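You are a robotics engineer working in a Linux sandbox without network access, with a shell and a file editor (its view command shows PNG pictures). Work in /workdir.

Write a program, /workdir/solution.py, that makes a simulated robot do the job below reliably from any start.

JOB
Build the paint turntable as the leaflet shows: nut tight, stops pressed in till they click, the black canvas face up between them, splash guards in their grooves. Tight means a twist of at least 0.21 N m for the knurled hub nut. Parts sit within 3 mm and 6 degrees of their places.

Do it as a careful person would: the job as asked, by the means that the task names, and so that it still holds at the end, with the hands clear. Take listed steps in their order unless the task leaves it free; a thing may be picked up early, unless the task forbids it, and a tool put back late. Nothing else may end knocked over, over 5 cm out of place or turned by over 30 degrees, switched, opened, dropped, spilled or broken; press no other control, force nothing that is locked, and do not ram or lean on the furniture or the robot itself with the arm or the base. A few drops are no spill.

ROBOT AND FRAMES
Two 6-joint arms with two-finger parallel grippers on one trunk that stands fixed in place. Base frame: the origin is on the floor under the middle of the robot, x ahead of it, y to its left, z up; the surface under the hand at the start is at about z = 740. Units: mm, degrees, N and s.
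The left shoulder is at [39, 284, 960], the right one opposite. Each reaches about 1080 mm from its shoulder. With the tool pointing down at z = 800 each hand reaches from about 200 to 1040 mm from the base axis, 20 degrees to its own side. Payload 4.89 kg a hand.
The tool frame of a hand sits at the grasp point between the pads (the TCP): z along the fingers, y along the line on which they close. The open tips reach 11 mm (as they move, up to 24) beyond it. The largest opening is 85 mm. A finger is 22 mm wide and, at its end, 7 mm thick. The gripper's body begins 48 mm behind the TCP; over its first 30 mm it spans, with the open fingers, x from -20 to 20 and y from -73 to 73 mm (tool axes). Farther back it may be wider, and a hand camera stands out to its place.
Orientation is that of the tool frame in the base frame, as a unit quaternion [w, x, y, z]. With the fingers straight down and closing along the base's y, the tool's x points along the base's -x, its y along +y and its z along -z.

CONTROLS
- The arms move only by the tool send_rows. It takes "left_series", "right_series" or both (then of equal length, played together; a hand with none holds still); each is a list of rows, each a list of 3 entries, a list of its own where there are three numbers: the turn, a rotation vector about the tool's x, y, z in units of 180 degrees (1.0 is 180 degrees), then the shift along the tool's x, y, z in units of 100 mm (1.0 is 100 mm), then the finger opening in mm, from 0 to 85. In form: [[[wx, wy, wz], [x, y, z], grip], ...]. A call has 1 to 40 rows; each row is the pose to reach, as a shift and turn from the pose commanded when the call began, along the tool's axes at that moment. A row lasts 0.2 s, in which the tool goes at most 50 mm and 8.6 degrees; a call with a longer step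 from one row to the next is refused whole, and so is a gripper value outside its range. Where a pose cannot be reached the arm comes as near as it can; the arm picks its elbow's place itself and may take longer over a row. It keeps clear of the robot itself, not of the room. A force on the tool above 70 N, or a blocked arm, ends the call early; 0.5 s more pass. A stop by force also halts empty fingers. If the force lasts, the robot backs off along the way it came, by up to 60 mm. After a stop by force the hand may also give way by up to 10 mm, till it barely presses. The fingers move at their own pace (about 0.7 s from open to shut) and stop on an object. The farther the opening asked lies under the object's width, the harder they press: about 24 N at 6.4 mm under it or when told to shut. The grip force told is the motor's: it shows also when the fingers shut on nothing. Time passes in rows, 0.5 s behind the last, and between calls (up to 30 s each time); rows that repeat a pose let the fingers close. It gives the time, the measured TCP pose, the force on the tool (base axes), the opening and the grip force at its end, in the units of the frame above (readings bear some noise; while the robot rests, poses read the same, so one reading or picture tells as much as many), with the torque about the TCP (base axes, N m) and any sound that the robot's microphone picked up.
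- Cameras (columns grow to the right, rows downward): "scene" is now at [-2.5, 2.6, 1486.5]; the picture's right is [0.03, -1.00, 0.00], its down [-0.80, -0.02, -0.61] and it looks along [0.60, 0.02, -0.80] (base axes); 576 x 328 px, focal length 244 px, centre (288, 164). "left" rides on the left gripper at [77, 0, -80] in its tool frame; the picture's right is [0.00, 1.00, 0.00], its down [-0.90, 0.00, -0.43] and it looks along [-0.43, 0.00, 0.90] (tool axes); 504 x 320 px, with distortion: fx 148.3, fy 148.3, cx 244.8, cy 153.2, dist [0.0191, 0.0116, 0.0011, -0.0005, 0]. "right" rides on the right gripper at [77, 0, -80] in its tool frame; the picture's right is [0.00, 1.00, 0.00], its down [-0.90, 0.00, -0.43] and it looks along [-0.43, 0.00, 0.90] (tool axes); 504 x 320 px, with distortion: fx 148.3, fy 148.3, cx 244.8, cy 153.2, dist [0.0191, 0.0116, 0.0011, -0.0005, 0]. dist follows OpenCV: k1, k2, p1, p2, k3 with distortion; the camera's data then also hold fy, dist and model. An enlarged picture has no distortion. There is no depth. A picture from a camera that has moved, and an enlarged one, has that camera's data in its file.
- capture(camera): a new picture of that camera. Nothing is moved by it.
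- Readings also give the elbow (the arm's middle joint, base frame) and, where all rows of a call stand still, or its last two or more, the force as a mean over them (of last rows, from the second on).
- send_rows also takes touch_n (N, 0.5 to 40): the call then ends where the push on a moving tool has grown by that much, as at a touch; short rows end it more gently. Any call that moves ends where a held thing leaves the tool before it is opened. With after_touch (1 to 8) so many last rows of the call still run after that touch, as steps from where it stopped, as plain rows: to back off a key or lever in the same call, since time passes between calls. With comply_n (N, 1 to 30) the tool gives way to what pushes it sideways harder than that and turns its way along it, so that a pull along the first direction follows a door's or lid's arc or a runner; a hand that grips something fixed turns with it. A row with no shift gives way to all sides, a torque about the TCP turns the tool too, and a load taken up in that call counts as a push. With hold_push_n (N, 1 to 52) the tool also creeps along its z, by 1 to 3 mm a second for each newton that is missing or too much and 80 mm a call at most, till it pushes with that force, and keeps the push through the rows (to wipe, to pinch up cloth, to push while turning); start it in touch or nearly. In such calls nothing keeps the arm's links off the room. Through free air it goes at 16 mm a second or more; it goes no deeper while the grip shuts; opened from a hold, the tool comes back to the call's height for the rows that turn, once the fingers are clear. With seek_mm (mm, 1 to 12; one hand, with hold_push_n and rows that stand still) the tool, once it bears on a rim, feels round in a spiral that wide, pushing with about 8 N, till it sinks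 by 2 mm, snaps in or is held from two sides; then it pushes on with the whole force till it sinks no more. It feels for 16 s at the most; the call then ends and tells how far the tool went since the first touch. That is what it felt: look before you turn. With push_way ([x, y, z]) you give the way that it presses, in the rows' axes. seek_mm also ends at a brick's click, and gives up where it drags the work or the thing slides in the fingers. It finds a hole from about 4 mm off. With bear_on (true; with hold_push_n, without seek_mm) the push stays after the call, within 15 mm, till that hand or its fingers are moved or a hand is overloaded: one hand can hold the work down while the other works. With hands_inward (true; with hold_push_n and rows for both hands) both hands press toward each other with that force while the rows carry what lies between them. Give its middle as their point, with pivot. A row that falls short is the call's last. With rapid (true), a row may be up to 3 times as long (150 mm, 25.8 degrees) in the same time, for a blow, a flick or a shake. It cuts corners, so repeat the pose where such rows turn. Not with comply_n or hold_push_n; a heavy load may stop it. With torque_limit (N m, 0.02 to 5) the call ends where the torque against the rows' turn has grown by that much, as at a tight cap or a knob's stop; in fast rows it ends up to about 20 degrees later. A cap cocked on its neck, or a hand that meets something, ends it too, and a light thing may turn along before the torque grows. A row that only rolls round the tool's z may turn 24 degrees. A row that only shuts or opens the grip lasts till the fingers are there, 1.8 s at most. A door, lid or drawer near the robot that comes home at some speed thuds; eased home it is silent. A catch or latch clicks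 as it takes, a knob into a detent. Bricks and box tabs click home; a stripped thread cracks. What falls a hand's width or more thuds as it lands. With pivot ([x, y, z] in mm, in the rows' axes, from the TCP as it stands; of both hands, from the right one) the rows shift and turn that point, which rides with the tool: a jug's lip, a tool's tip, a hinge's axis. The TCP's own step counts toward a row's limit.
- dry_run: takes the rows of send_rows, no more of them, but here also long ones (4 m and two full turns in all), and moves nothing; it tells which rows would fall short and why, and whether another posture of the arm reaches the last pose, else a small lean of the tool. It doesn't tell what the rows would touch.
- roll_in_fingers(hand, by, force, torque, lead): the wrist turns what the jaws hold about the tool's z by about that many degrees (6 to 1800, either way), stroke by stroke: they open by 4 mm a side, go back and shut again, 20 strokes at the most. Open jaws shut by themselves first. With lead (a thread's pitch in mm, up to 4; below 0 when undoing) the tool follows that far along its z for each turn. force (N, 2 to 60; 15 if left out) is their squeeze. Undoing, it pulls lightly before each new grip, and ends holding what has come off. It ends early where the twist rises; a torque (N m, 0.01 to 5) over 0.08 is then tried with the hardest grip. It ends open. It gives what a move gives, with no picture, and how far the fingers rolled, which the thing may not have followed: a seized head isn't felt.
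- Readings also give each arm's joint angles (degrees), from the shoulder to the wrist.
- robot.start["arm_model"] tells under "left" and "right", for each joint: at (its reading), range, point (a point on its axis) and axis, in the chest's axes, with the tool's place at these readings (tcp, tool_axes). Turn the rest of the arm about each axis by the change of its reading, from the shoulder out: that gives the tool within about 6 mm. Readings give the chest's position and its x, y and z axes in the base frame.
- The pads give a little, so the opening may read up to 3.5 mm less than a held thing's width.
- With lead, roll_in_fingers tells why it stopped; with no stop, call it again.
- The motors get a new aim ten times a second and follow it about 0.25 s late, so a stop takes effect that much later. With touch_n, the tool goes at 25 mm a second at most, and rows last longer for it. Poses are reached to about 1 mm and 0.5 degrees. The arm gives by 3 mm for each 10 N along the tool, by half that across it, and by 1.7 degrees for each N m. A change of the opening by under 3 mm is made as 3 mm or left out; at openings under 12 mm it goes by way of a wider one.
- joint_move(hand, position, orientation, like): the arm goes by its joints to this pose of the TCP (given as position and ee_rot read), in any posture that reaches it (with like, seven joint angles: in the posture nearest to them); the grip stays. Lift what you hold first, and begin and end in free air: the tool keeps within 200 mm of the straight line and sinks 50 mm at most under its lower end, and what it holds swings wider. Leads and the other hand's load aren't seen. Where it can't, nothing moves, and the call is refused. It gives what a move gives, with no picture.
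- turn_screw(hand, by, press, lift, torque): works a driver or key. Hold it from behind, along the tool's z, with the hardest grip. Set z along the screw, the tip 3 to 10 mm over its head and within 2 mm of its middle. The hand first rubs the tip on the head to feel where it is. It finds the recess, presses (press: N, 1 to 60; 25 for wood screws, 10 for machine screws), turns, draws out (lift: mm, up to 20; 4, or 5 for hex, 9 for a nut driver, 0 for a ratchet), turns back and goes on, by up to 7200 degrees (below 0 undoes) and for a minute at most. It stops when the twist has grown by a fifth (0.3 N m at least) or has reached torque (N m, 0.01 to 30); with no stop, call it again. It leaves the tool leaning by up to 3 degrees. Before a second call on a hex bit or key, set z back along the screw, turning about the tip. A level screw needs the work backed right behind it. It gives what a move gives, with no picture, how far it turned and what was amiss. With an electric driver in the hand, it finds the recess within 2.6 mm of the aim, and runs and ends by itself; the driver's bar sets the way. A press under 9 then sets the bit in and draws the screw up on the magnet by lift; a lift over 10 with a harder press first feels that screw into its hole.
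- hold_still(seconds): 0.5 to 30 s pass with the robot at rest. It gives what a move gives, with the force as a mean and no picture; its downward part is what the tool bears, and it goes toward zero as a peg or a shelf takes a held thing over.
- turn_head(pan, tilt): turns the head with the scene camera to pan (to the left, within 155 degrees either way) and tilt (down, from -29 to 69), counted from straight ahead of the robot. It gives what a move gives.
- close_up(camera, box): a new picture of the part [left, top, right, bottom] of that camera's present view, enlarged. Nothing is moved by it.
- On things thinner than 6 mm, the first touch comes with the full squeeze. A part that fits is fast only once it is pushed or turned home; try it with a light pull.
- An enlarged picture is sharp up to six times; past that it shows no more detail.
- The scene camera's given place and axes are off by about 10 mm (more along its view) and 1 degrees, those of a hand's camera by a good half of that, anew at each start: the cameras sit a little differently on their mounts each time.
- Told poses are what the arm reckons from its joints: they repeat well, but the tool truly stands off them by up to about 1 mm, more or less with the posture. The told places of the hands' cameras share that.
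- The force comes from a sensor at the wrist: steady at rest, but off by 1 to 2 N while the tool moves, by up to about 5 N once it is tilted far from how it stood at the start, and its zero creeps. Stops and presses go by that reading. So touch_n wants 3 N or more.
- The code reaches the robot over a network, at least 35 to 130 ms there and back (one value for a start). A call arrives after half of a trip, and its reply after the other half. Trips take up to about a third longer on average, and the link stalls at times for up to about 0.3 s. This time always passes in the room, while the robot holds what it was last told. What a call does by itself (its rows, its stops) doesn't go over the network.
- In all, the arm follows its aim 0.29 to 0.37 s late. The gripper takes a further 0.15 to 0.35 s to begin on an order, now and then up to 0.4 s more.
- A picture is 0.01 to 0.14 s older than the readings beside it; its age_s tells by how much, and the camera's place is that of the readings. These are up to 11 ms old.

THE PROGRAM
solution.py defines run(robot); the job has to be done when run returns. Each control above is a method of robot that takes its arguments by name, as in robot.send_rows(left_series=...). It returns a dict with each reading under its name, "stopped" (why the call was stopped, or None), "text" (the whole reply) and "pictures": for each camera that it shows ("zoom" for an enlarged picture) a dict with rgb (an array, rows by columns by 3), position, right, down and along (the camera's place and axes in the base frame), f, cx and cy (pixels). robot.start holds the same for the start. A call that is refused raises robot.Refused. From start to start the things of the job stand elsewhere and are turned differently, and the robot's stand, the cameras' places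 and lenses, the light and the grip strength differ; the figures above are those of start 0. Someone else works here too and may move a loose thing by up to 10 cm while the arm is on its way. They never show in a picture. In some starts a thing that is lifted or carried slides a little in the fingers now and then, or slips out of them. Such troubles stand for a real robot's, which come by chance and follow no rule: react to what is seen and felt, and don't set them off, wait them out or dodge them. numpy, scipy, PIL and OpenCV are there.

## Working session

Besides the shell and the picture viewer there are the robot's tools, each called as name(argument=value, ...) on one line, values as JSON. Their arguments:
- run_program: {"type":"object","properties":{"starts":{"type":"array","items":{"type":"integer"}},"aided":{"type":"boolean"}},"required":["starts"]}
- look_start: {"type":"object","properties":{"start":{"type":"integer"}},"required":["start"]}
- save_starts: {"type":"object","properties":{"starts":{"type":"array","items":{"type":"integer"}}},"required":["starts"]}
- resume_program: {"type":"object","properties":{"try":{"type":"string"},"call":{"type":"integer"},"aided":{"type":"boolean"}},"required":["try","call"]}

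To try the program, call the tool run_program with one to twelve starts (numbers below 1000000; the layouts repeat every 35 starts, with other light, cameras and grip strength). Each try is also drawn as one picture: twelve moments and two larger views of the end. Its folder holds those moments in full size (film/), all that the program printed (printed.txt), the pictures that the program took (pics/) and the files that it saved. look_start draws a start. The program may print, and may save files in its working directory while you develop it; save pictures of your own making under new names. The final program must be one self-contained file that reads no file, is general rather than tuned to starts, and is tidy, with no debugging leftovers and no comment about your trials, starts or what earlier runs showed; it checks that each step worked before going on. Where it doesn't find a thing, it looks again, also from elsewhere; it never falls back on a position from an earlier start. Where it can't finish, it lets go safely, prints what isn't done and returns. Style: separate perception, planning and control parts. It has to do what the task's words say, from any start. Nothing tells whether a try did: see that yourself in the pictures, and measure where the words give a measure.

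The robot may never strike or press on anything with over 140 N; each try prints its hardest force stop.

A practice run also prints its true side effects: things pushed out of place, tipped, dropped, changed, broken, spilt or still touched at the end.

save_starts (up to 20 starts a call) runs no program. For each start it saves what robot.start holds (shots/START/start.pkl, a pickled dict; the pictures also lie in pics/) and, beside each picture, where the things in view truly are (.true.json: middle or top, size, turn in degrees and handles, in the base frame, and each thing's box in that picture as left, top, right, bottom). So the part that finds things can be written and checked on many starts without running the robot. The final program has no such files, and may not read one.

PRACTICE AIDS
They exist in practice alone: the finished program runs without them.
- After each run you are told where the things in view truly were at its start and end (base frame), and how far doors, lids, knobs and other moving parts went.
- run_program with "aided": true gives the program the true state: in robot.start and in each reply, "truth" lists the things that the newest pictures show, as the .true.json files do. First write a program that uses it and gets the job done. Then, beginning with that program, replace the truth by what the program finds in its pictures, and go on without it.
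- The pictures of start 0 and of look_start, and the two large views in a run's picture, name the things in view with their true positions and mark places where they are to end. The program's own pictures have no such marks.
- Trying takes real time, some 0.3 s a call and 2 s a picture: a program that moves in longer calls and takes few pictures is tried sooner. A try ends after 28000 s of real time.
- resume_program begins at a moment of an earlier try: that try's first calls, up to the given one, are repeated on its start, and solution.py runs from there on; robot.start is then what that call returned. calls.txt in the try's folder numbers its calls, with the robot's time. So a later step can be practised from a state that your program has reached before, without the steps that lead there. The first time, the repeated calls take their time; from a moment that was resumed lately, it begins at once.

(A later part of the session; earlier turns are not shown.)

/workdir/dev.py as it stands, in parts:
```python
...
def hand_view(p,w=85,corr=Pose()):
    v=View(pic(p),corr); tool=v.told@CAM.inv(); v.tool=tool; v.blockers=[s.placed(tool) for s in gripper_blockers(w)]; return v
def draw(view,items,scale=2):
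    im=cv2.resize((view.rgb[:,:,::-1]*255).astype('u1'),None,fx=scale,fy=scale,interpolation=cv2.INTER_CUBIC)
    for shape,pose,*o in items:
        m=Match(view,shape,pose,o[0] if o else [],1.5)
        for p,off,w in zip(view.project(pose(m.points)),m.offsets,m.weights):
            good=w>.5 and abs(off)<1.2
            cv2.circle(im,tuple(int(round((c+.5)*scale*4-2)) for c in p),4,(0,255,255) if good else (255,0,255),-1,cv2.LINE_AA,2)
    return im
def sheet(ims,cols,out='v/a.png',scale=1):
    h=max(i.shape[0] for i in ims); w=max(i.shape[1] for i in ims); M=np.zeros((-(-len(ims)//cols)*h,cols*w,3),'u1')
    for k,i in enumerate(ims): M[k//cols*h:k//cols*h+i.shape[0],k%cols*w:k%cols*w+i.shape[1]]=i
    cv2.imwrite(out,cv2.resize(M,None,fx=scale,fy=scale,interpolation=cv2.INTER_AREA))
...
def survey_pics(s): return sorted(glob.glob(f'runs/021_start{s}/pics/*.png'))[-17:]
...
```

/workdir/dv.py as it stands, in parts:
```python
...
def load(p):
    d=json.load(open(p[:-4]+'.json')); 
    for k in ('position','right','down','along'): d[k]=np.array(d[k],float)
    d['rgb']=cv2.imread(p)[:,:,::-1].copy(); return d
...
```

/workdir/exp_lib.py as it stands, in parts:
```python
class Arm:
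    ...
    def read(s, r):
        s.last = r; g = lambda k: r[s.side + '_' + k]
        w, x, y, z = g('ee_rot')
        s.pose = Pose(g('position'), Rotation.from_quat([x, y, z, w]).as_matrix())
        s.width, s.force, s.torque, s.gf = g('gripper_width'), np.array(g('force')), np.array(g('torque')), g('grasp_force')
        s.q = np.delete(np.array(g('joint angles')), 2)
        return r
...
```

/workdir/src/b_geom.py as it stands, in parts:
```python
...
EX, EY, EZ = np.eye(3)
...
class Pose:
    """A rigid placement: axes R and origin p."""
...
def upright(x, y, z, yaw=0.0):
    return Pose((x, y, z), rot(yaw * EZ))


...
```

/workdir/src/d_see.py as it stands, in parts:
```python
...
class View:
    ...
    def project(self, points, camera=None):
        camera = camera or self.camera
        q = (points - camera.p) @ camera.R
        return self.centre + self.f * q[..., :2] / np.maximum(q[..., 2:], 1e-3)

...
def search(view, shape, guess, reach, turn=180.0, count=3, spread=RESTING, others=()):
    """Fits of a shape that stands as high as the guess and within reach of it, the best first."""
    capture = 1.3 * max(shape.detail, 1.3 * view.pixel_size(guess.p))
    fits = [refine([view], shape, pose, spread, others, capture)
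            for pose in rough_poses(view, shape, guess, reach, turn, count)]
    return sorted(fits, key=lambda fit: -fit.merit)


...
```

View /workdir/v/a.png

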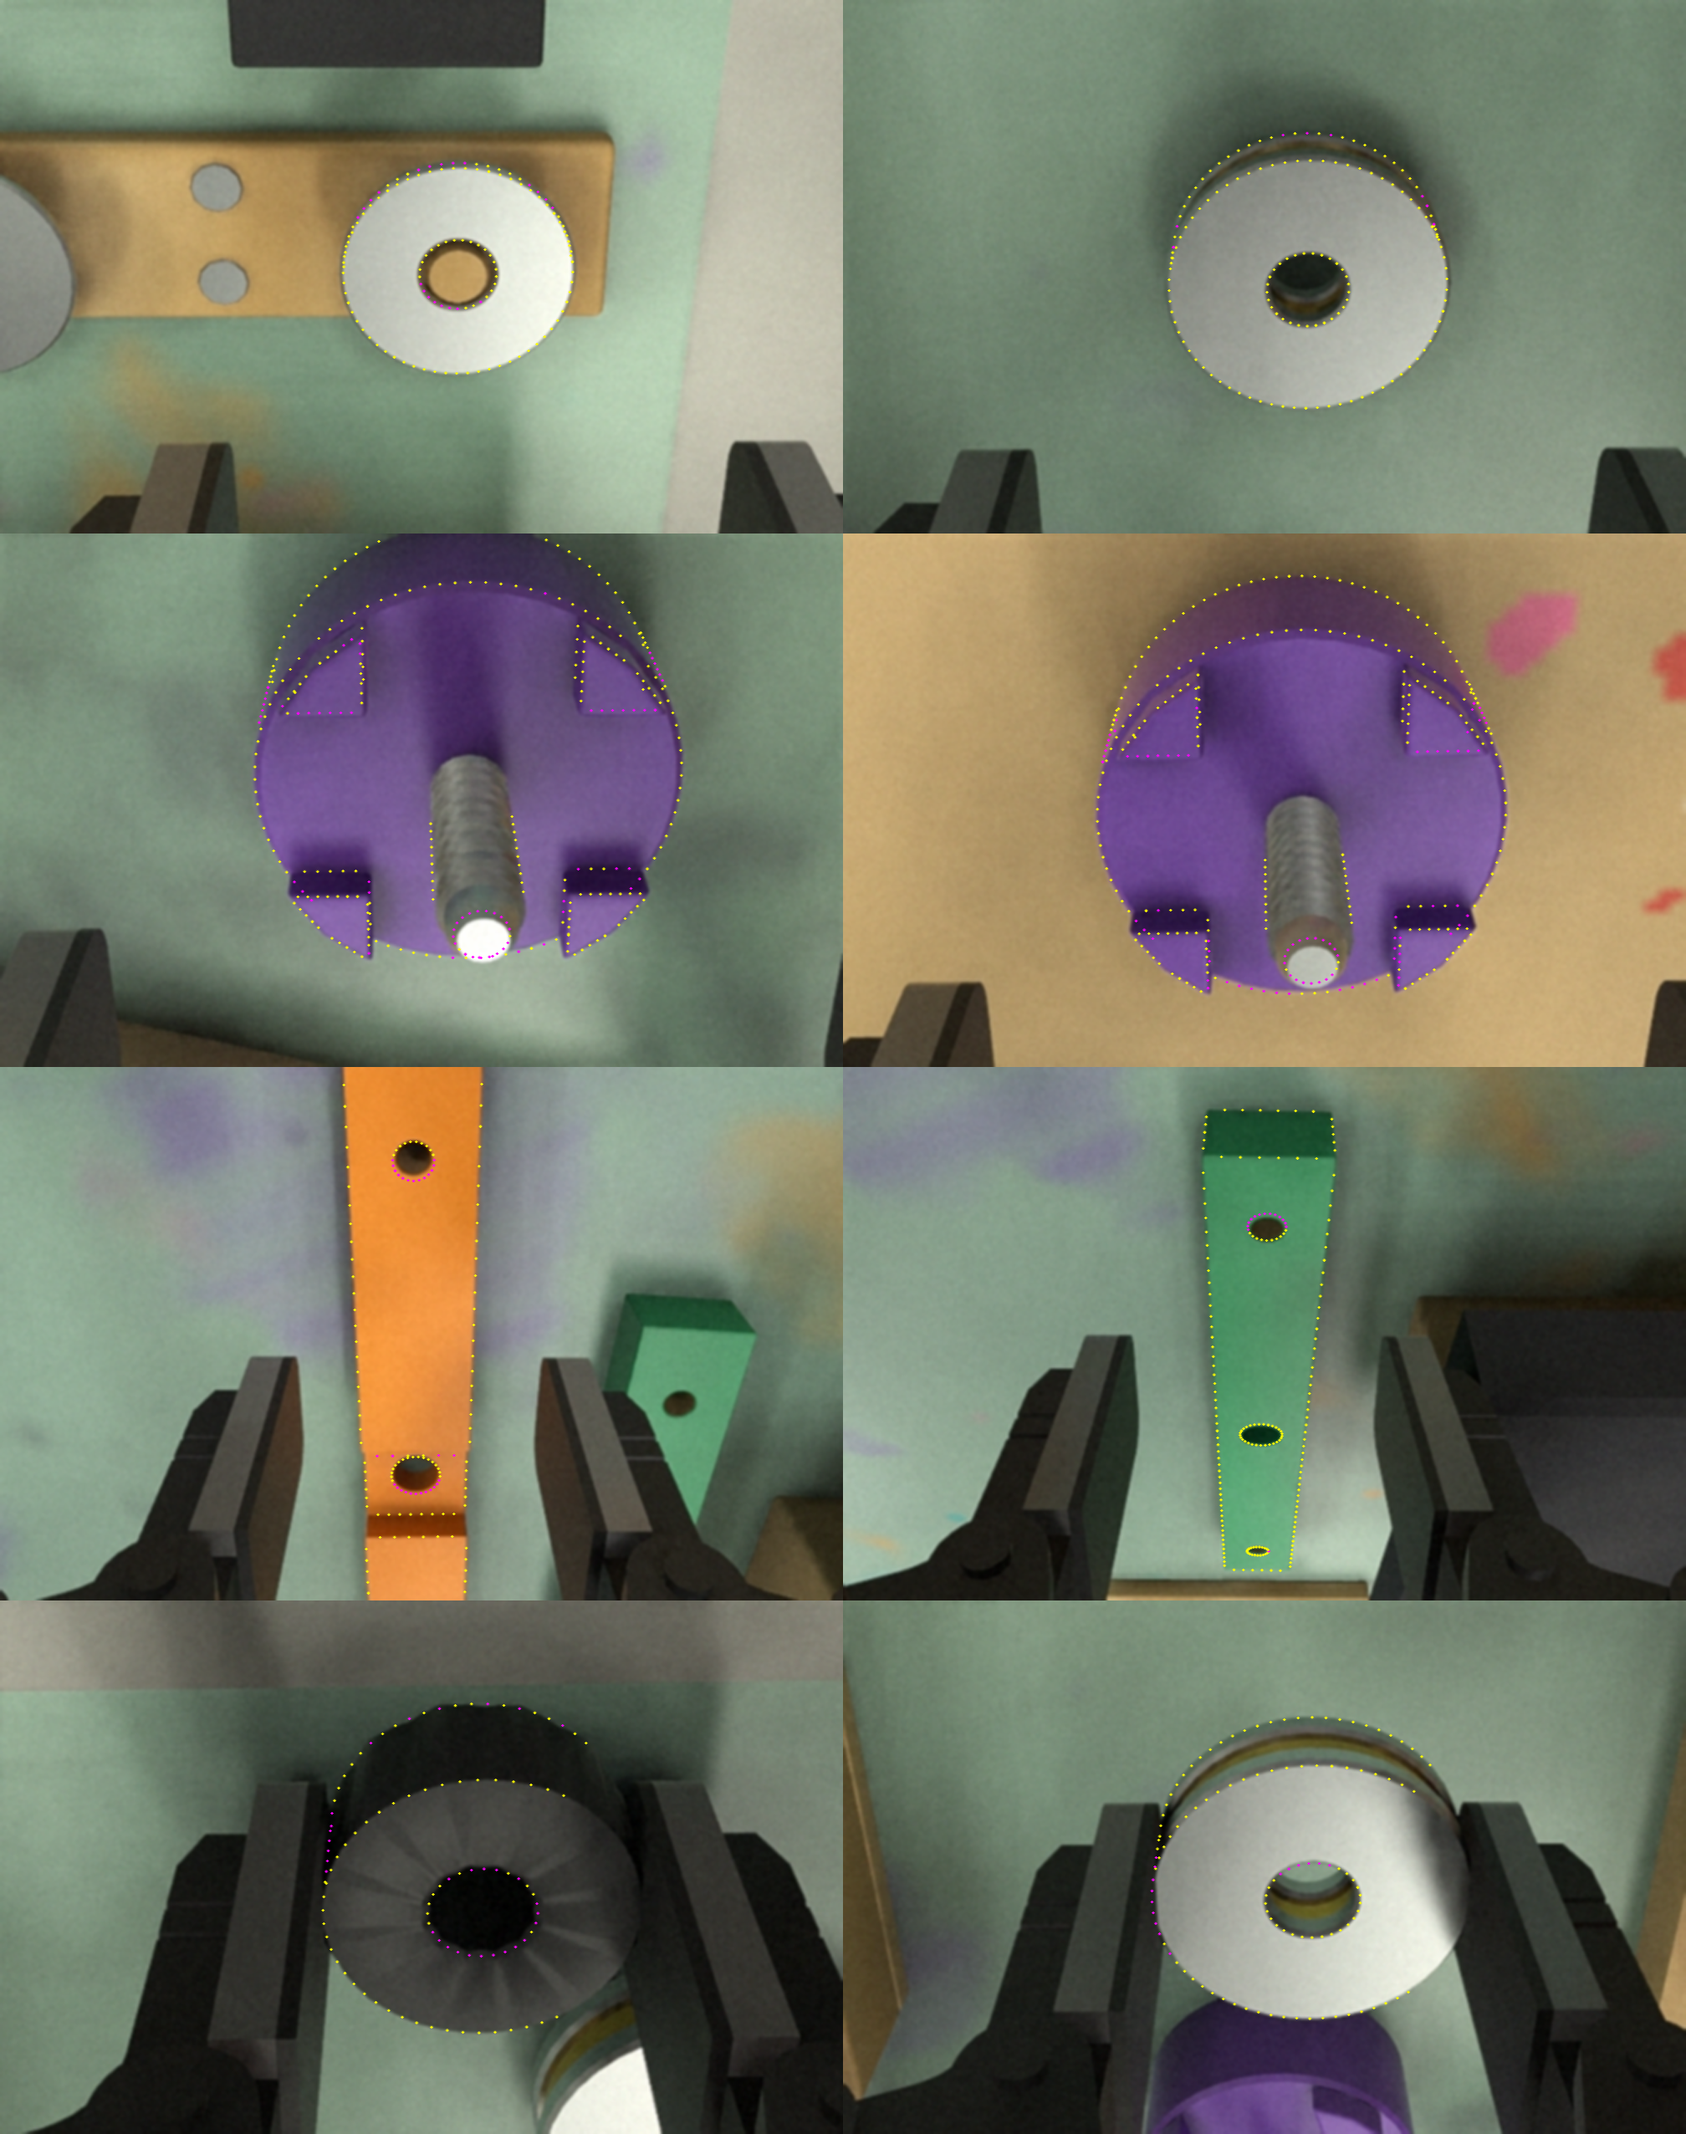

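```bash
cd /workdir && cat > t6.py <<'EOF'
exec(open('dev.py').read())
import pickle
cal=pickle.load(open('cal.pkl','rb'))
KINDS=[(WASHER,'washer',758),(BEARING,'bearing',740),(NUT,'nut',740),(CANVAS,'primed',780),(GUARD,'guard',746)]
ims=[]
for s in (12,45):
    P=survey_pics(s); a,b,c,d=cal[s,'left']; c2,B=Pose(a,b),Pose(c,d)
    for v in [hand_view(P[i],85,c2) for i in (5,6,7)]:
        c=v.camera; mid=c.p+c.R[:,2]*(740-c.p[2])/c.R[2,2]; it=[]
        for shape,name,z in KINDS:
            it+=[(shape,f) for f in search(v,shape,upright(*mid[:2],z),340,count=6 if shape in(STOP,GUARD) else 3) if f.merit>.45]
        im=draw(v,[(a,f.pose) for a,f in it])
        for a,f in it: cv2.putText(im,'%s%d'%(a.name[:8].split()[-1][0],f.merit*100),tuple(int(x) for x in v.project(f.pose.p+a.height*EZ)*2+(10,25*(a is NUT)-25*(a is BEARING))),0,.7,(0,0,255),2)
        ims.append(im)
sheet([ims[i] for i in (0,3,1,4,2,5)],2,scale=.9)
EOF
python t6.py
```

```text
(no output)
```

View /workdir/v/a.png

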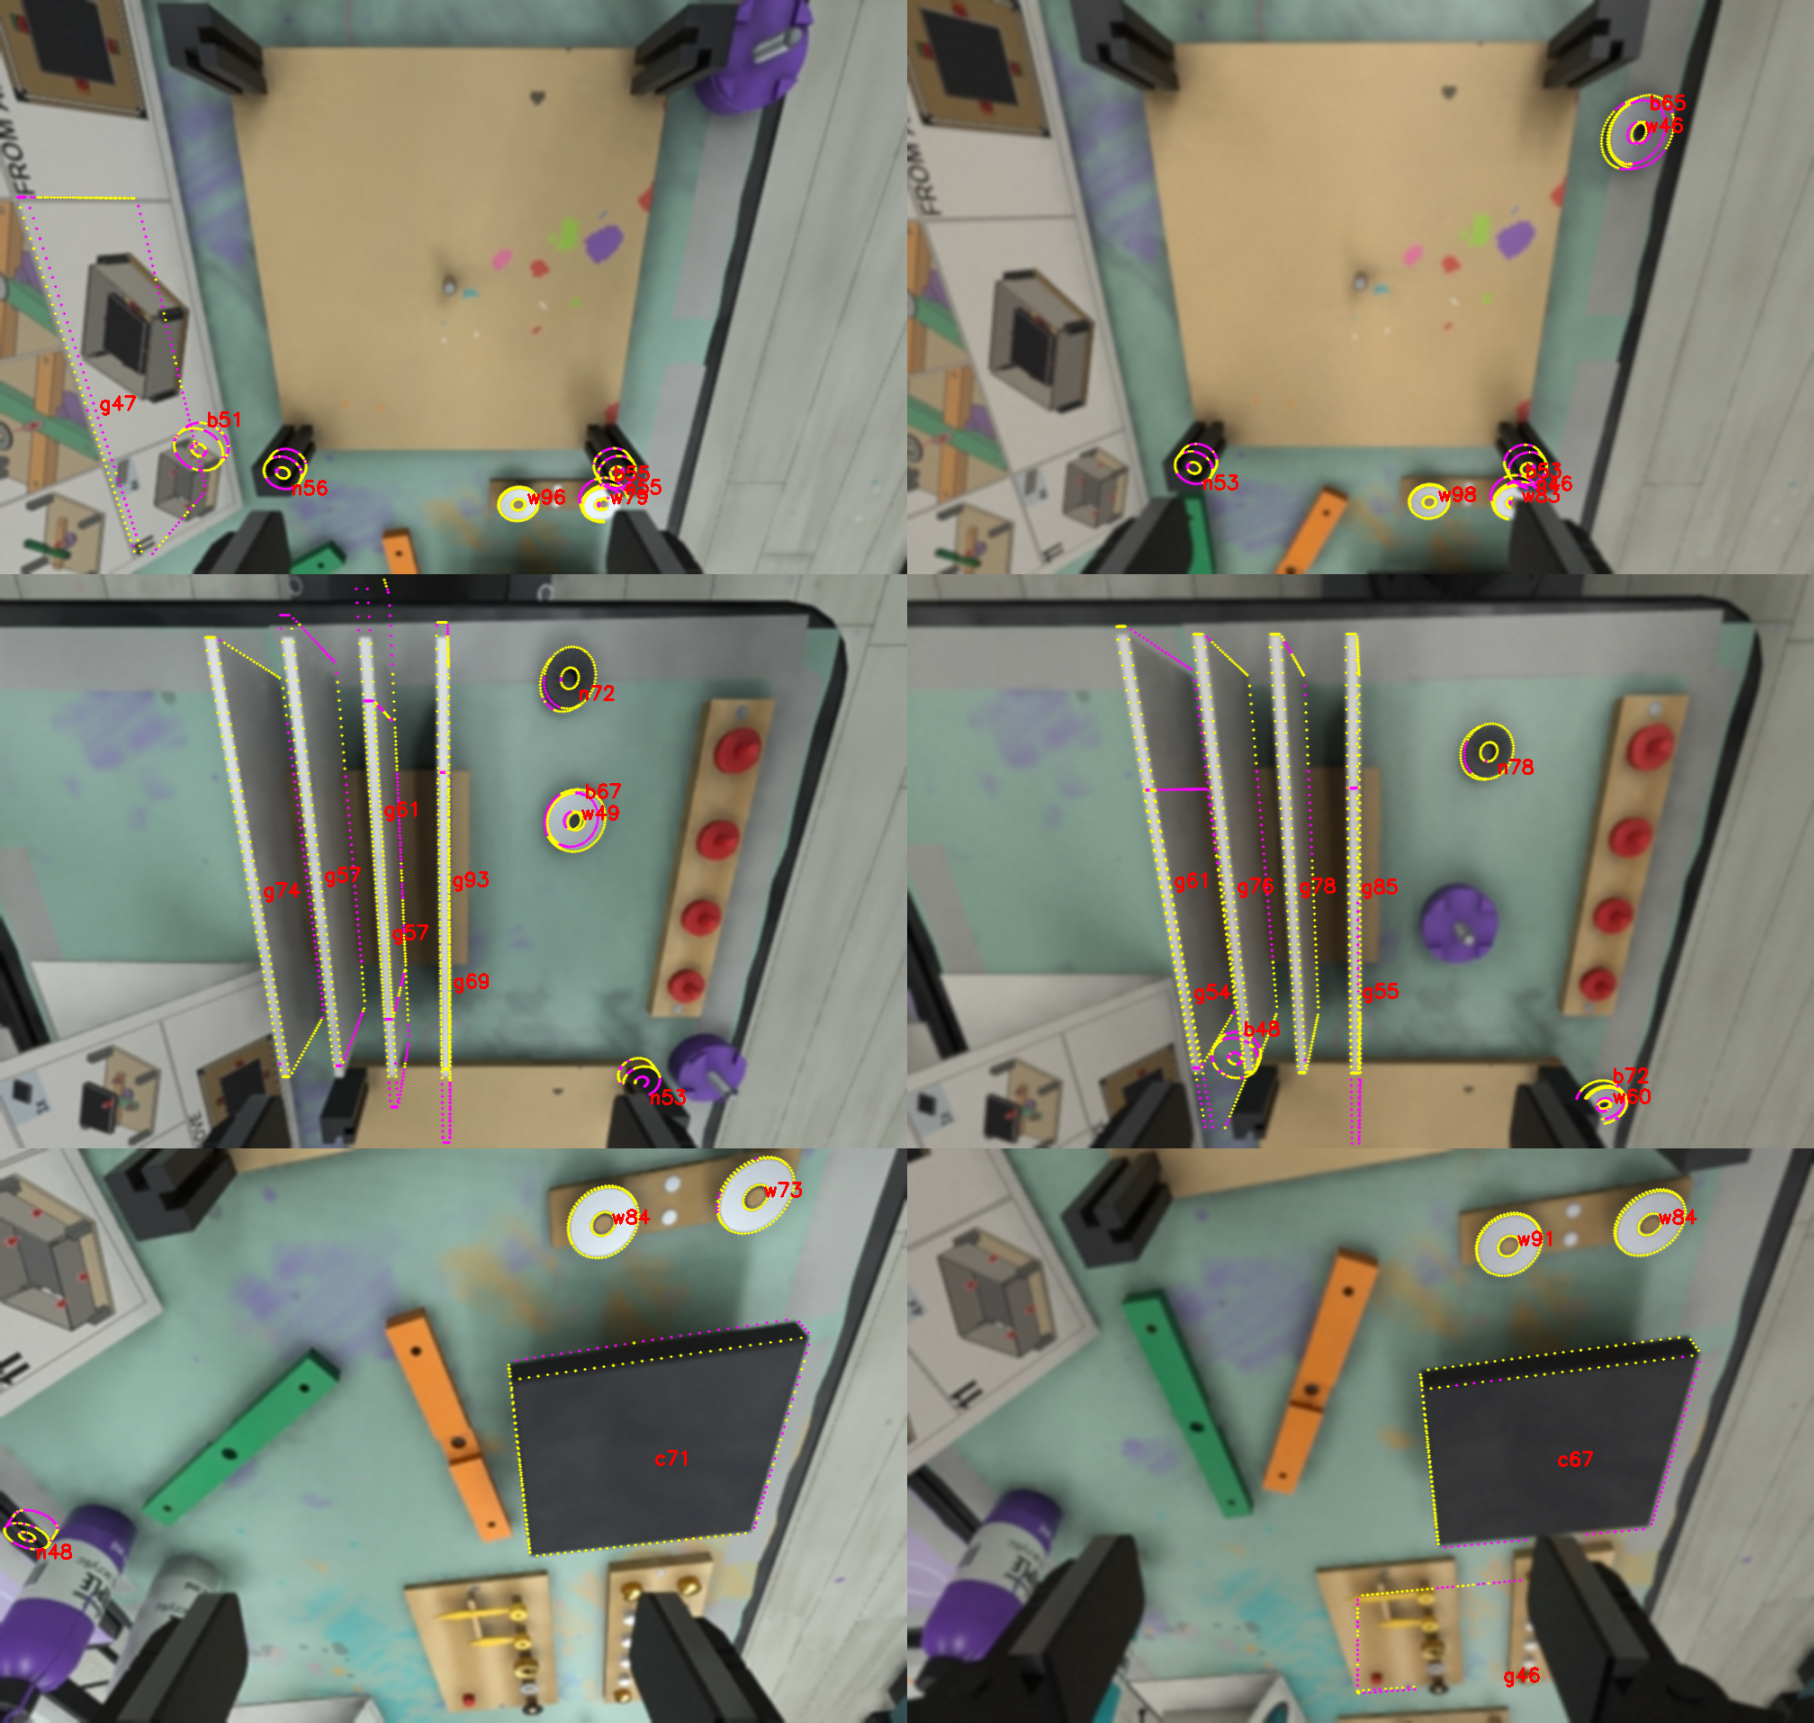

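```bash
cd /workdir && for r in 016 017 018 019 020; do echo "#### $r"; awk '/^def tr\(t/{f=1} f' runs/${r}_start18/solution.py | tail -n +4; echo "--"; tail -n 28 runs/${r}_start18/printed.txt | cut -c1-230; done | cut -c1-260 | head -330
```

```text
#### 016
def run(robot):
    L,R=Arm(robot,'left'),Arm(robot,'right')
    R.travel(tool_down([450,-420,1150]))
    S=vec(655,-10,0)
    def find(arm,name,near):
        T=arm.truth['things'] if isinstance(arm.truth,dict) else arm.truth
        return min((t for t in T if name in t['name']),key=lambda t:np.hypot(t['centre'][0]-near[0],t['centre'][1]-near[1]))
    def pick(P,dia,tipz,name,square=False):
        t=tool_down([P[0],P[1],tipz+tip_reach(dia)])
        L.grip=min(85,dia+12); L.travel(t.raised(100)); L.look(P,1.5); o=find(L,name,P)
        t=tool_down([*o['centre'][:2],tipz+tip_reach(dia)],wrap(o['yaw'],90) if square else 0); L.go(t.raised(50))
        L.go(t,step=5,touch_n=6); L.jaws(dia-8); L.go(t.raised(50),step=15); L.say('lifted')
    def put(dia,tipz,name,h=45):
        t=tool_down([S[0],S[1],tipz+tip_reach(dia)])
        L.travel(t.raised(h)); L.go(t.raised(-3),step=3,touch_n=4); L.say('down')
        L.jaws(dia+10); L.go(t.shifted([0,0,60])); L.look(S+[0,0,tipz+10],5); print(tr(L.truth,name))
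    pick([841,121,759],34,753,'washer'); put(34,757,'wash')
    pick([351,44,745],40,742,'bearing'); put(40,761,'bear')
    pick([452,41,768],56,746,'e hub',True); put(56,776,'hub')
    L.travel(tool_down([450,380,950]))
    def bar(C,yaw,off,lean,pyaw,name):
        d=heading(yaw); t=tool_down([0,0,0],yaw,lean); t.p=vec(C[0],C[1],742+11*math.sin(math.radians(lean)))-off*d-t.R[:,2]*25
        R.grip=38; R.travel(R.reachable(t.raised(40)),z=920)
        R.go(t,step=5,touch_n=6); R.jaws(16); R.say('grip'); R.go(t.shifted([0,0,8]));  R.go(t.shifted([-10,-20,12])); R.go(R.reachable(R.aim.raised(50)),step=15)
        rel=upright(C[0],C[1],740,yaw).inv()@t
        t=upright(S[0],S[1],794,pyaw)@rel
        R.travel(t.raised(45),z=920); R.look(S+[0,0,827],4)
        R.go(t.raised(-4),step=2,touch_n=3); R.say('down')
        R.jaws(36); R.go(t.raised(60)); R.look(S+[0,0,800],3); print(tr(R.truth,name,'e hub'))
    bar((939,-91),4,50,0,0,'orange')
    bar((990,-38),0,80,20,-90,'green')
    R.travel(tool_down([450,-420,1150]),z=950)
    pick([841,49,759],34,753,'washer'); put(34,810,'wash')
    pick([262,43,747],32,742,'nut'); put(32,818,'nut')
    t=tool_down([0,0,0],-90,45); t.p=vec(655,-10.4+85,799)-t.R[:,2]*24
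    L.grip=32; L.travel(t.raised(40)); L.go(t,step=5,touch_n=5); L.say('hold')
    R.grip=46; R.travel(tool_down([655,-10.2,845]),z=920); R.say('at nut')
    for k in range(3):
        r=R.read(robot.roll_in_fingers(hand='right',by=1800,lead=1.5,force=15,torque=0.3)); R.aim=R.pose; R.say('roll'); L.read(r); L.say('   L')
        L.look(S+[0,0,820],4); print(tr(L.truth,'nut','e hub','cross'))
        if r['stopped']: break
--
   46 down l [655.1 -10.4 781.6] w 32.0 gf 0.1 F [-0.7  0.2  1.9] T [ 0.01 -0.08  0.04] 
st bearing [299, 9, 745] y-18 t0 z[740, 751]
   59 lifted l [452.3  40.9 816.1] w 56.0 gf 27.6 F [-0.1  0.2 -0.8] T [-0.03 -0.04 -0.01] 
   67 down l [655.3 -10.2 794.7] w 56.0 gf 27.8 F [-0.2  0.2  1. ] T [ 0.03 -0.05  0.03] stopped in row 16 (left hand): touch
ntable hub [655, -11, 797] y90 t0 z[768, 825] ; ed hub nut [262, 43, 747] y0 t0 z[740, 754]
   85 grip r [889.5 -94.6 766.6] w 24.0 gf 26.8 F [ 0.3 -0.3 -0.3] T [0.03 0.12 0.  ] 
  100 down r [605.4  -9.6 818.6] w 24.0 gf 26.9 F [ 0.3 -0.6  0.7] T [0.04 0.05 0.01] stopped in row 25 (right hand): touch
ntable hub [655, -10, 797] y90 t0 z[768, 825] ;  cross arm [656, -10, 799] y0 t0 z[792, 806]
  112 grip r [901.1 -38.3 769.1] w 24.0 gf 28.1 F [-1.2 -0.7  2. ] T [ 0.   -0.03  0.02] 
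  128 down r [655.   78.3 827.3] w 24.0 gf 27.9 F [ 0.6  0.1 -1. ] T [ 0.08  0.08 -0.04] stopped in row 23 (right hand): touch
ntable hub [655, -11, 797] y90 t0 z[768, 825] ;  cross arm [655, -11, 799] y90 t0 z[792, 806]
  153 lifted l [841.1  49.8 826.3] w 34.0 gf 27.4 F [ 0.   0.2 -0.5] T [-0.01 -0.01  0.  ] 
  160 down l [655.3  -9.6 830.5] w 34.0 gf 27.0 F [0.2 0.3 0. ] T [-0.03  0.03  0.02] 
ide washer [655, -11, 758] y180 t0 z[757, 759] ; ide washer [655, -10, 807] y-180 t0 z[806, 808]
  177 lifted l [261.8  42.8 815.7] w 32.0 gf 27.0 F [ 0.1 -0.1 -0.4] T [0.04 0.02 0.  ] 
  188 down l [655.4 -10.7 842.9] w 32.0 gf 27.6 F [0.2 0.3 1.1] T [0.   0.02 0.  ] stopped in row 16 (left hand): touch
ed hub nut [655, -11, 824] y-1 t0 z[817, 831]
  197 hold l [654.7  91.3 816.1] w 32.0 gf 0.0 F [-1.   1.5  0.1] T [-0.09 -0.04  0.13] 
  203 at nut r [655.5  -9.7 845.1] w 46.4 gf 0.0 F [ 0.6 -0.3  0.2] T [0.04 0.09 0.01] 
  270 roll r [654.7 -10.1 841.2] w 48.0 gf 0.2 F [ 0.3  0.  -0.1] T [0.01 0.05 0.01] fingers rolled: 1030.0 | strokes: 7
  270    L l [654.3  91.7 815.5] w 32.0 gf 0.1 F [-0.9  1.5 -0.2] T [-0.12 -0.02  0.13] fingers rolled: 1030.0 | strokes: 7
ntable hub [655, -10, 797] y86 t0 z[768, 825] ;  cross arm [655, -10, 799] y-4 t0 z[792, 806] ;  cross arm [655, -10, 799] y88 t0 z[792, 806] ; ed hub nut [655, -10, 820] y52 t0 z[813, 827]
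  335 roll r [655.6 -10.4 838.6] w 48.0 gf 0.1 F [ 0.  -0.2 -0.4] T [ 0.03 -0.01  0.01] fingers rolled: 900.0 | strokes: 6
  335    L l [654.4  91.7 815.5] w 32.0 gf 0.1 F [-1.1  1.5 -0.6] T [-0.16 -0.05  0.15] fingers rolled: 900.0 | strokes: 6
ntable hub [655, -10, 797] y86 t0 z[768, 825] ;  cross arm [655, -10, 799] y-4 t0 z[792, 806] ;  cross arm [655, -10, 799] y88 t0 z[792, 806] ; ed hub nut [655, -10, 816] y-127 t0 z[809, 823]
  373 roll r [654.9  -9.6 838.8] w 47.6 gf 0.1 F [ 0.5 -0.2 -0.2] T [0.02 0.07 0.  ] fingers rolled: 259.0 | strokes: 4 | stopped: the twist at the wrist rose to the torque asked for
  373    L l [654.4  91.7 815.5] w 32.0 gf 0.0 F [-1.   1.5 -0.5] T [-0.12 -0.07  0.14] fingers rolled: 259.0 | strokes: 4 | stopped: the twist at the wrist rose to the torque asked for
ntable hub [655, -10, 797] y88 t0 z[768, 825] ;  cross arm [654, -10, 799] y-1 t0 z[792, 806] ;  cross arm [655, -10, 799] y90 t0 z[792, 806] ; ed hub nut [655, -10, 815] y-16 t0 z[808, 822]
#### 017
def run(robot):
    L,R=Arm(robot,'left'),Arm(robot,'right'); L.grip=32; R.grip=48
    S=vec(655,-10,0)
    R.go(R.aim.raised(70)); R.travel(tool_down([450,-420,1150]))
    L.go(L.aim.raised(50))
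    def find(arm,name,near):
        T=arm.truth['things'] if isinstance(arm.truth,dict) else arm.truth
        return min((t for t in T if name in t['name']),key=lambda t:np.hypot(t['centre'][0]-near[0],t['centre'][1]-near[1]))
    for k,x in enumerate((446,392,338,284)):
        t=tool_down([x,135,755.5+tip_reach(26)])
        L.grip=40; L.travel(t.raised(50)); L.look(vec(x,135,764),5)
        L.go(t,step=5,touch_n=6); L.jaws(18); L.go(t.raised(40),step=10); L.say('lifted'); L.look(L.pose([0,0,20]),6)
        L.travel(tool_down([655,-10,900])); L.look(S+[0,0,806],1.5)
        o=find(L,'orange' if k%2==0 else 'green',S); d=heading(o['yaw']+(180 if k>1 else 0)); H=S+82*d
        t=tool_down([H[0],H[1],807.5+tip_reach(26)]); L.go(t.raised(30)); L.look(H+[0,0,806],6)
        L.go(t.raised(-2),step=2,touch_n=3); L.say('touch'); print(tr(L.last['truth'],'e hub'))
        if k==0:
            for j in range(14):
                L.go(L.aim.raised(-1.2),hold=2); L.say('step')
                if 'click' in L.last['text'] or L.force[2]>32: break
            L.look(H+[0,0,806],4); print(tr(L.truth,'stop','e hub','cross'))
        else:
            L.follow([L.aim],hold=10,hold_push_n=25); L.say('push')
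            L.look(H+[0,0,806],4); print(tr(L.truth,'stop','e hub','cross'))
        L.jaws(40); L.go(t.raised(50)); L.look(H+[0,0,806],4); print(tr(L.truth,'stop','e hub','cross'))
--
  411 step l [738.8 -11.6 825.2] w 26.0 gf 27.4 F [2.6 0.4 7.5] T [0.05 0.   0.03] 
  412 step l [738.8 -11.8 825. ] w 26.0 gf 27.7 F [2.5 0.8 8.8] T [0.02 0.02 0.03] 
  414 step l [739.  -11.4 824.5] w 26.0 gf 26.8 F [ 3.8  1.2 11.2] T [ 0.03 -0.05  0.02] 
  415 step l [739.1 -11.6 824.1] w 26.0 gf 27.2 F [ 4.1  1.3 12.7] T [0.03 0.03 0.01] 
  416 step l [739.2 -11.2 823.8] w 26.0 gf 27.6 F [ 3.8  0.6 14.8] T [-0.02 -0.03  0.04] 
  417 step l [739.2 -11.6 823.6] w 26.0 gf 27.3 F [ 3.   1.  14.9] T [ 0.   -0.02  0.02] 
  419 step l [739.5 -11.6 822.5] w 26.0 gf 27.8 F [ 2.6  1.3 16.9] T [ 0.06 -0.03  0.  ] heard: snap
  420 step l [739.5 -11.4 822.2] w 26.0 gf 27.7 F [ 2.3  0.7 18.6] T [ 0.03 -0.05  0.05] 
ntable hub [657, -10, 797] y89 t7 z[765, 829] ;  cross arm [658, -11, 799] y-1 t7 z[780, 818] ;  cross arm [658, -10, 799] y91 t7 z[790, 808] ; anvas stop [740, -12, 803] y-180 t5 z[785, 822] ; anvas stop [392, 135, 761] y180 t0 z
ntable hub [657, -10, 797] y89 t4 z[766, 827] ;  cross arm [657, -11, 799] y-1 t4 z[785, 814] ;  cross arm [657, -10, 799] y91 t4 z[791, 807] ; anvas stop [739, -12, 807] y-180 t4 z[789, 825] ; anvas stop [392, 135, 761] y180 t0 z
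  437 lifted l [392.4 134.8 820.1] w 26.0 gf 27.9 F [-0.1  0.1 -0.7] T [ 0.01 -0.03 -0.01] 
  448 touch l [653.7  72.8 836.6] w 26.0 gf 27.4 F [0.  0.2 0.9] T [-0.03  0.    0.02] stopped in row 15 (left hand): touch
ntable hub [656, -9, 797] y89 t5 z[766, 828]
  450 push l [655.2  74.1 822.2] w 26.0 gf 27.4 F [-2.3 10.4 22.8] T [-0.08  0.07 -0.07] 
ntable hub [655, -8, 797] y89 t7 z[765, 829] ;  cross arm [655, -8, 799] y-1 t7 z[789, 810] ;  cross arm [655, -7, 799] y91 t7 z[780, 819] ; anvas stop [737, -8, 812] y180 t7 z[793, 830] ; anvas stop [655, 74, 805] y179 t3 z[787, 
ntable hub [655, -9, 797] y88 t4 z[766, 828] ;  cross arm [655, -9, 799] y-2 t4 z[789, 809] ;  cross arm [655, -9, 799] y90 t4 z[785, 813] ; anvas stop [737, -10, 812] y179 t4 z[794, 830] ; anvas stop [656, 73, 809] y178 t4 z[791,
  467 lifted l [338.2 134.9 819.9] w 26.0 gf 27.2 F [ 0.  -0.1 -0.4] T [0.02 0.02 0.01] 
  479 touch l [573.3  -7.3 830.9] w 26.0 gf 27.5 F [-0.4 -0.1  0.3] T [0.05 0.01 0.03] 
ntable hub [654, -9, 797] y89 t3 z[766, 827]
  482 push l [571.7  -8.2 818.5] w 26.0 gf 27.5 F [-7.9 -1.1 19.2] T [-0.04  0.19  0.01] heard: snap
ntable hub [652, -10, 797] y89 t7 z[765, 829] ;  cross arm [652, -10, 799] y-1 t7 z[780, 819] ;  cross arm [652, -10, 799] y91 t7 z[789, 809] ; anvas stop [731, -11, 823] y180 t7 z[805, 842] ; anvas stop [649, 71, 813] y179 t7 z[7
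ntable hub [654, -10, 797] y89 t2 z[767, 827] ;  cross arm [654, -10, 799] y-1 t2 z[791, 808] ;  cross arm [654, -10, 799] y91 t2 z[789, 810] ; anvas stop [735, -11, 815] y180 t2 z[797, 832] ; anvas stop [653, 72, 812] y179 t2 z[7
  498 lifted l [283.7 135.  819.6] w 26.0 gf 27.9 F [ 0.4  0.5 -0.4] T [-0.03  0.05  0.01] 
  510 touch l [656.  -92.  830.5] w 26.0 gf 27.8 F [-0.1 -0.6  1. ] T [-0.03 -0.03  0.03] 
ntable hub [654, -11, 797] y90 t2 z[767, 827]
  513 push l [657.9 -94.4 821.5] w 26.4 gf 27.4 F [-0.8 -5.  25.1] T [0.35 0.11 0.04] heard: snap
ntable hub [655, -13, 797] y91 t7 z[765, 829] ;  cross arm [655, -13, 799] y1 t7 z[791, 808] ;  cross arm [655, -13, 799] y92 t7 z[780, 818] ; anvas stop [736, -14, 813] y-178 t7 z[795, 832] ; anvas stop [651, 65, 824] y-180 t7 z[
ntable hub [655, -11, 797] y91 t0 z[768, 825] ;  cross arm [655, -11, 799] y1 t0 z[792, 806] ;  cross arm [655, -11, 799] y92 t0 z[792, 806] ; anvas stop [736, -10, 813] y-178 t0 z[796, 830] ; anvas stop [651, 70, 815] y-180 t0 z[
#### 018
def level_tool(p,yaw,pitch,side):
    z=heading(yaw); y=EZ*side; R=np.c_[np.cross(y,z),y,z]
    return Pose(p,rot(pitch*np.cross(EZ,z))@R)
def run(robot):
    L,R=Arm(robot,'left'),Arm(robot,'right'); L.grip=24; R.grip=48
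    t=tool_down([360,-53,841-24+tip_reach(5)])
    L.travel(t.raised(70),z=930); L.look(vec(360,-53,841),3); L.look(vec(470,-53,841),6)
    L.go(t,step=5,touch_n=5); L.jaws(0); L.say('grip'); L.go(t.raised(30),step=5); L.go(t.raised(130),step=20); L.say('lifted')
    L.look(L.pose([-110,0,0]),5);L.look(L.pose([-110,0,90]),5); L.look(L.pose([50,0,90]),2); print(tr(L.truth,'guard'))
    seat=tool_down([655,112.5,t.p[2]+11]); top=seat.raised(70)
    L.go(top.raised(60)); L.go(top.raised(4)); L.look(vec(775,112.5,827),6); L.look(vec(540,112.5,827),6)
    for dx,dy in ((0,0),(0,1),(0,-1),(1,0),(-1,0),(0,1.6),(0,-1.6),(1.6,0),(-1.6,0),(0,0)):
        s=top.shifted([dx,dy,0]); L.go(s.raised(4)); e=s.inv()@L.pose; print('off',dx,dy,'err',(L.pose.p-s.p).round(1),rotvec_of(e.R).round(2))
        L.go(s.raised(-8),step=1,touch_n=3); e=s.inv()@L.pose; print('   end',(L.pose.p-s.p).round(1),rotvec_of(e.R).round(2),L.force,L.torque,bool(L.last['stopped']))
        L.look(vec(775,112.5,827),6); print('   ',[ (x['centre'],x['yaw'],x['tilt']) for x in (L.truth['things'] if isinstance(L.truth,dict) else L.truth) if 'guard' in x['name'] and x['centre'][0]>600])
        L.go(s.raised(5),step=3)
    L.go(seat.raised(-3),step=3,touch_n=6); L.say('seat'); L.jaws(20); L.go(seat.raised(60)); L.look(vec(775,112.5,827),3); print(tr(L.truth,'guard'))
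--
   end [ 0.2 -0.3 -8.2] [ 0.11 -0.11 -0.23] [ 0.3 -0.5 -0.7] [-0.07  0.02 -0.05] False
    [([655.0, 113.0, 866.0], -180.0, 0)]
off 0 -1 err [-0.5  0.2  4.4] [ 0.   -0.11 -0.34]
   end [-0.1  0.3 -3.3] [-0.11  0.   -0.23] [0.7 0.4 0.6] [ 0.07  0.12 -0.03] True
    [([654.0, 112.0, 871.0], -180.0, 0)]
off 1 0 err [-0.1 -0.4  4.2] [ 0.   -0.11  0.23]
   end [ 0.3 -0.4 -8.2] [ 0.   -0.11  0.11] [-0.1  0.1 -0.4] [ 0.03 -0.02  0.03] False
    [([656.0, 112.0, 866.0], 180.0, 0)]
off -1 0 err [0.2 0.5 3.7] [ 0.   -0.11  0.11]
   end [ 0.4  0.4 -2.8] [0.   0.   0.23] [ 0.8 -0.1  0. ] [0.04 0.02 0.02] True
    [([654.0, 113.0, 872.0], 180.0, 0)]
off 0 1.6 err [-0.1  1.   4.4] [ 0.   -0.11 -0.34]
   end [0.2 1.  0.2] [ 0.   -0.34 -0.46] [-0.1  0.1  0.1] [ 0.01 -0.07  0.02] True
    [([655.0, 115.0, 875.0], -180.0, 0)]
off 0 -1.6 err [-0.2 -0.1  3.4] [0.   0.34 0.23]
   end [ 0.1 -0.2  0.8] [0.11 0.11 0.11] [0.  0.1 0.9] [ 0.02 -0.12  0.02] True
    [([654.0, 110.0, 875.0], 180.0, 0)]
off 1.6 0 err [0.1 0.2 4.1] [0.11 0.34 0.11]
   end [ 0.3  0.2 -7.8] [0.11 0.34 0.11] [-0.2  0.5 -0.5] [-0.03 -0.04  0.02] False
    [([656.0, 112.0, 867.0], 180.0, 1)]
off -1.6 0 err [ 0.1 -0.1  4.4] [0.11 0.34 0.11]
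   end [ 0.7 -0.1 -2.5] [0.11 0.34 0.11] [ 1.2 -0.1 -0.2] [ 0.   -0.03  0.03] True
    [([653.0, 112.0, 872.0], 180.0, 1)]
off 0 0 err [-1.  -0.1  4. ] [ 0.11 -0.23  0.11]
   end [-0.7  0.1 -2.7] [ 0.11 -0.11  0.11] [0.7 0.2 0.7] [-0.02  0.08  0.02] True
    [([654.0, 112.0, 872.0], 180.0, 0)]
  592 seat l [654.8 112.5 853.2] w 4.8 gf 25.3 F [0.4 0.5 0.5] T [-0.05 -0.08  0.01] stopped in row 26 (left hand): touch
lash guard [655, 112, 804] y180 t0 z[757, 852] ; lash guard [360, -88, 793] y180 t0 z[746, 841] ; lash guard [360, -123, 793] y180 t0 z[746, 841] ; lash guard [360, -158, 793] y180 t0 z[746, 841]
#### 019
def level_tool(p,yaw,pitch,side):
    z=heading(yaw); y=EZ*side; R=np.c_[np.cross(y,z),y,z]
    return Pose(p,rot(pitch*np.cross(EZ,z))@R)
def run(robot):
    L,R=Arm(robot,'left'),Arm(robot,'right'); L.grip=32; R.grip=48
    S=vec(655,-10.5,0)
    def spin(a0,a1):
        P=lambda a: tool_down(S+94*heading(a)+[0,0,797+24.5],a-180)
        L.grip=36; L.travel(P(a0).raised(45)); L.look(S+94*heading(a0)+[0,0,806],4); L.go(P(a0),step=5,touch_n=4); L.jaws(28)
        L.follow([P(a) for a in np.linspace(a0,a1,16)[1:]],hold=2); L.say('spun'); L.jaws(36); L.go(L.aim.raised(45),step=10); L.look(S+[0,0,806],2); print(tr(L.truth,'cross','canv'))
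    spin(92,50)
    sd=-1
    tip=vec(976-50,72+75-20,789)
    t=level_tool([0,0,0],-70,12,sd); t.p=tip-t.R[:,2]*20+[0,0,4]
    back=t.shifted(-45*heading(-70))
    L.grip=52; L.go(L.aim.at_height(950)); L.arc(back.raised(130)); L.look(tip,2); L.go(back,step=15,touch_n=8); L.say('back'); L.look(tip,3)
    L.go(t,step=5,touch_n=5); L.say('in'); L.look(tip,3); L.jaws(10); L.say('grip'); L.look(tip,3); print(tr(L.truth,'primed'))
    L.go(t.raised(40),step=5); L.say('up'); L.look(tip+[50,-50,40],1.5); print(tr(L.truth,'primed'))
    L.go(t.raised(160),step=20)
    mid=level_tool([780,130,970],-70,24,sd); L.follow([mid,level_tool([720,100,970],-110,24,sd)],step=25,turn=3); L.say('mid')
    L.go(level_tool([660,70,880],-110,0,sd),step=25,turn=3); L.say('over'); L.look(L.pose([0,0,60]),1.3); print(tr(L.truth,'primed','cross'))
    print(L.q, L.pose.R)
--
  533 spun l [715.3  61.7 821.2] w 27.6 gf 0.2 F [-0.1  0.5 -0.2] T [-0.06 -0.02  0.  ] 
 cross arm [655, -11, 799] y-41 t0 z[792, 806] ;  cross arm [655, -11, 799] y51 t0 z[792, 806] ; med canvas [976, 72, 789] y-180 t0 z[780, 798] ; anvas stop [717, -64, 813] y140 t0 z[796, 830] ; anvas stop [707, 52, 815] y138 t0 z
  548 back l [904.5 187.2 796.9] w 51.6 gf 0.0 F [-1.   1.4 -0.9] T [-0.11  0.01  0.09] 
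  551 in l [919.3 144.8 796.9] w 51.6 gf 0.0 F [-0.9  2.2 -1. ] T [-0.14  0.    0.04] 
  553 grip l [918.8 145.  797.7] w 17.2 gf 20.1 F [-1.2  1.3  0.9] T [-0.5  -0.13 -0.07] 
med canvas [978, 70, 792] y-179 t2 z[779, 805]
  555 up l [919.7 145.  836.9] w 14.8 gf 15.3 F [-1.2  1.6 -2.4] T [-0.1   0.04  0.07] 
med canvas [978, 71, 819] y-179 t12 z[791, 847]
  563 mid l [719.9  98.5 971.3] w 14.8 gf 15.7 F [-0.6  2.1 -1.9] T [-0.09  0.1   0.23] 
  566 over l [659.5  69.7 879.5] w 14.8 gf 14.8 F [-0.5  2.4 -2.3] T [-0.01  0.18  0.23] 
 cross arm [655, -11, 799] y-41 t0 z[792, 806] ;  cross arm [655, -11, 799] y51 t0 z[792, 806] ; med canvas [656, -26, 880] y141 t0 z[870, 889]
[ -0.9  56.3  67.2  33.5  21.  -89.9] [[-9.38949524e-01 -1.39292351e-03 -3.44052107e-01]
 [ 3.44052107e-01  2.47163870e-04 -9.38950524e-01]
 [ 1.39292351e-03 -9.99998999e-01  2.47163870e-04]]
#### 020
def run(robot):
    L,R=Arm(robot,'left'),Arm(robot,'right'); L.grip=0; R.grip=85
    S=vec(655,-10.5,0)
    L.jaws(0); L.say('grip')
    t=L.pose.turned([0,0,-0.8],vec(656,-26,0)).shifted([-0.5,15.3,0])
    L.go(t.raised(-32),step=10)
    R.travel(tool_down([700,-60,930],30),z=1000); R.look(S+[0,0,850],2);print(tr(R.truth,'primed','stop'))
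    L.go(t.raised(-60),step=2,touch_n=3); L.say('down'); R.look(S+[0,0,830],2);print(tr(R.truth,'primed','stop','e hub'))
    L.jaws(30); L.say('open'); R.look(S+[0,0,830],2);print(tr(R.truth,'primed','stop','e hub'))
    L.go(L.aim.shifted(-45*heading(-110)),step=5,touch_n=4); L.say('out'); L.go(L.aim.raised(130)); R.look(S+[0,0,830],2);print(tr(R.truth,'primed','stop','e hub'))
    R.travel(tool_down([450,-420,1150]),z=1000)
    L.arc(tool_down([660,100,950]))
    def spin(a0,a1):
        P=lambda a: tool_down(S+94*heading(a)+[0,0,797+24.5],a-180)
        L.grip=36; L.travel(P(a0).raised(45)); L.look(S+94*heading(a0)+[0,0,806],4); L.go(P(a0),step=5,touch_n=4); L.jaws(28)
        L.follow([P(a) for a in np.linspace(a0,a1,16)[1:]],hold=2); L.say('spun'); L.jaws(36); L.go(L.aim.raised(45),step=10); L.look(S+[0,0,806],2); print(tr(L.truth,'cross','canv'))
    spin(50.5,90)
--
  567 grip l [659.3  69.9 879.2] w 14.0 gf 27.8 F [-0.7  2.7 -2.1] T [0.02 0.17 0.29] 
med canvas [657, -11, 847] y140 t0 z[837, 857] ; anvas stop [717, -64, 813] y140 t0 z[796, 830] ; anvas stop [707, 52, 815] y138 t0 z[797, 832] ; anvas stop [594, 42, 814] y140 t0 z[797, 831] ; anvas stop [604, -74, 813] y139 t0 z
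  576 down l [660.4  85.4 823.9] w 14.0 gf 27.9 F [-0.9  2.4 -0.8] T [-0.14  0.2   0.31] stopped in row 14 (left hand): touch
ntable hub [655, -11, 797] y49 t0 z[768, 826] ; med canvas [657, -11, 824] y140 t0 z[815, 833] ; anvas stop [717, -64, 813] y140 t0 z[796, 830] ; anvas stop [707, 52, 814] y138 t0 z[797, 831] ; anvas stop [594, 42, 814] y140 t0 z[
  578 open l [660.4  85.4 823.9] w 30.4 gf 0.1 F [-0.9  2.  -1.3] T [-0.12  0.19  0.31] 
ntable hub [655, -11, 797] y49 t0 z[768, 825] ; med canvas [657, -11, 826] y140 t0 z[816, 836] ; anvas stop [717, -64, 813] y140 t0 z[796, 830] ; anvas stop [707, 52, 814] y138 t0 z[797, 832] ; anvas stop [594, 42, 814] y140 t0 z[
  580 out l [676.4 127.9 824.2] w 30.4 gf 0.1 F [-1.3  1.8 -1.3] T [-0.11  0.16  0.28] 
ntable hub [655, -11, 797] y49 t0 z[768, 825] ; med canvas [657, -11, 826] y140 t0 z[816, 836] ; anvas stop [717, -64, 813] y140 t0 z[796, 830] ; anvas stop [707, 52, 814] y138 t0 z[797, 832] ; anvas stop [594, 42, 814] y140 t0 z[
  608 spun l [654.4  84.3 822.4] w 28.1 gf 0.2 F [ 0.5 -0.3 -0.5] T [0.07 0.05 0.02] 
 cross arm [654, -10, 799] y-3 t0 z[792, 806] ;  cross arm [654, -10, 799] y89 t0 z[792, 806] ; med canvas [655, -10, 826] y178 t0 z[816, 836] ; anvas stop [735, -15, 813] y178 t0 z[796, 830] ; anvas stop [656, 71, 814] y176 t0 z[
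```

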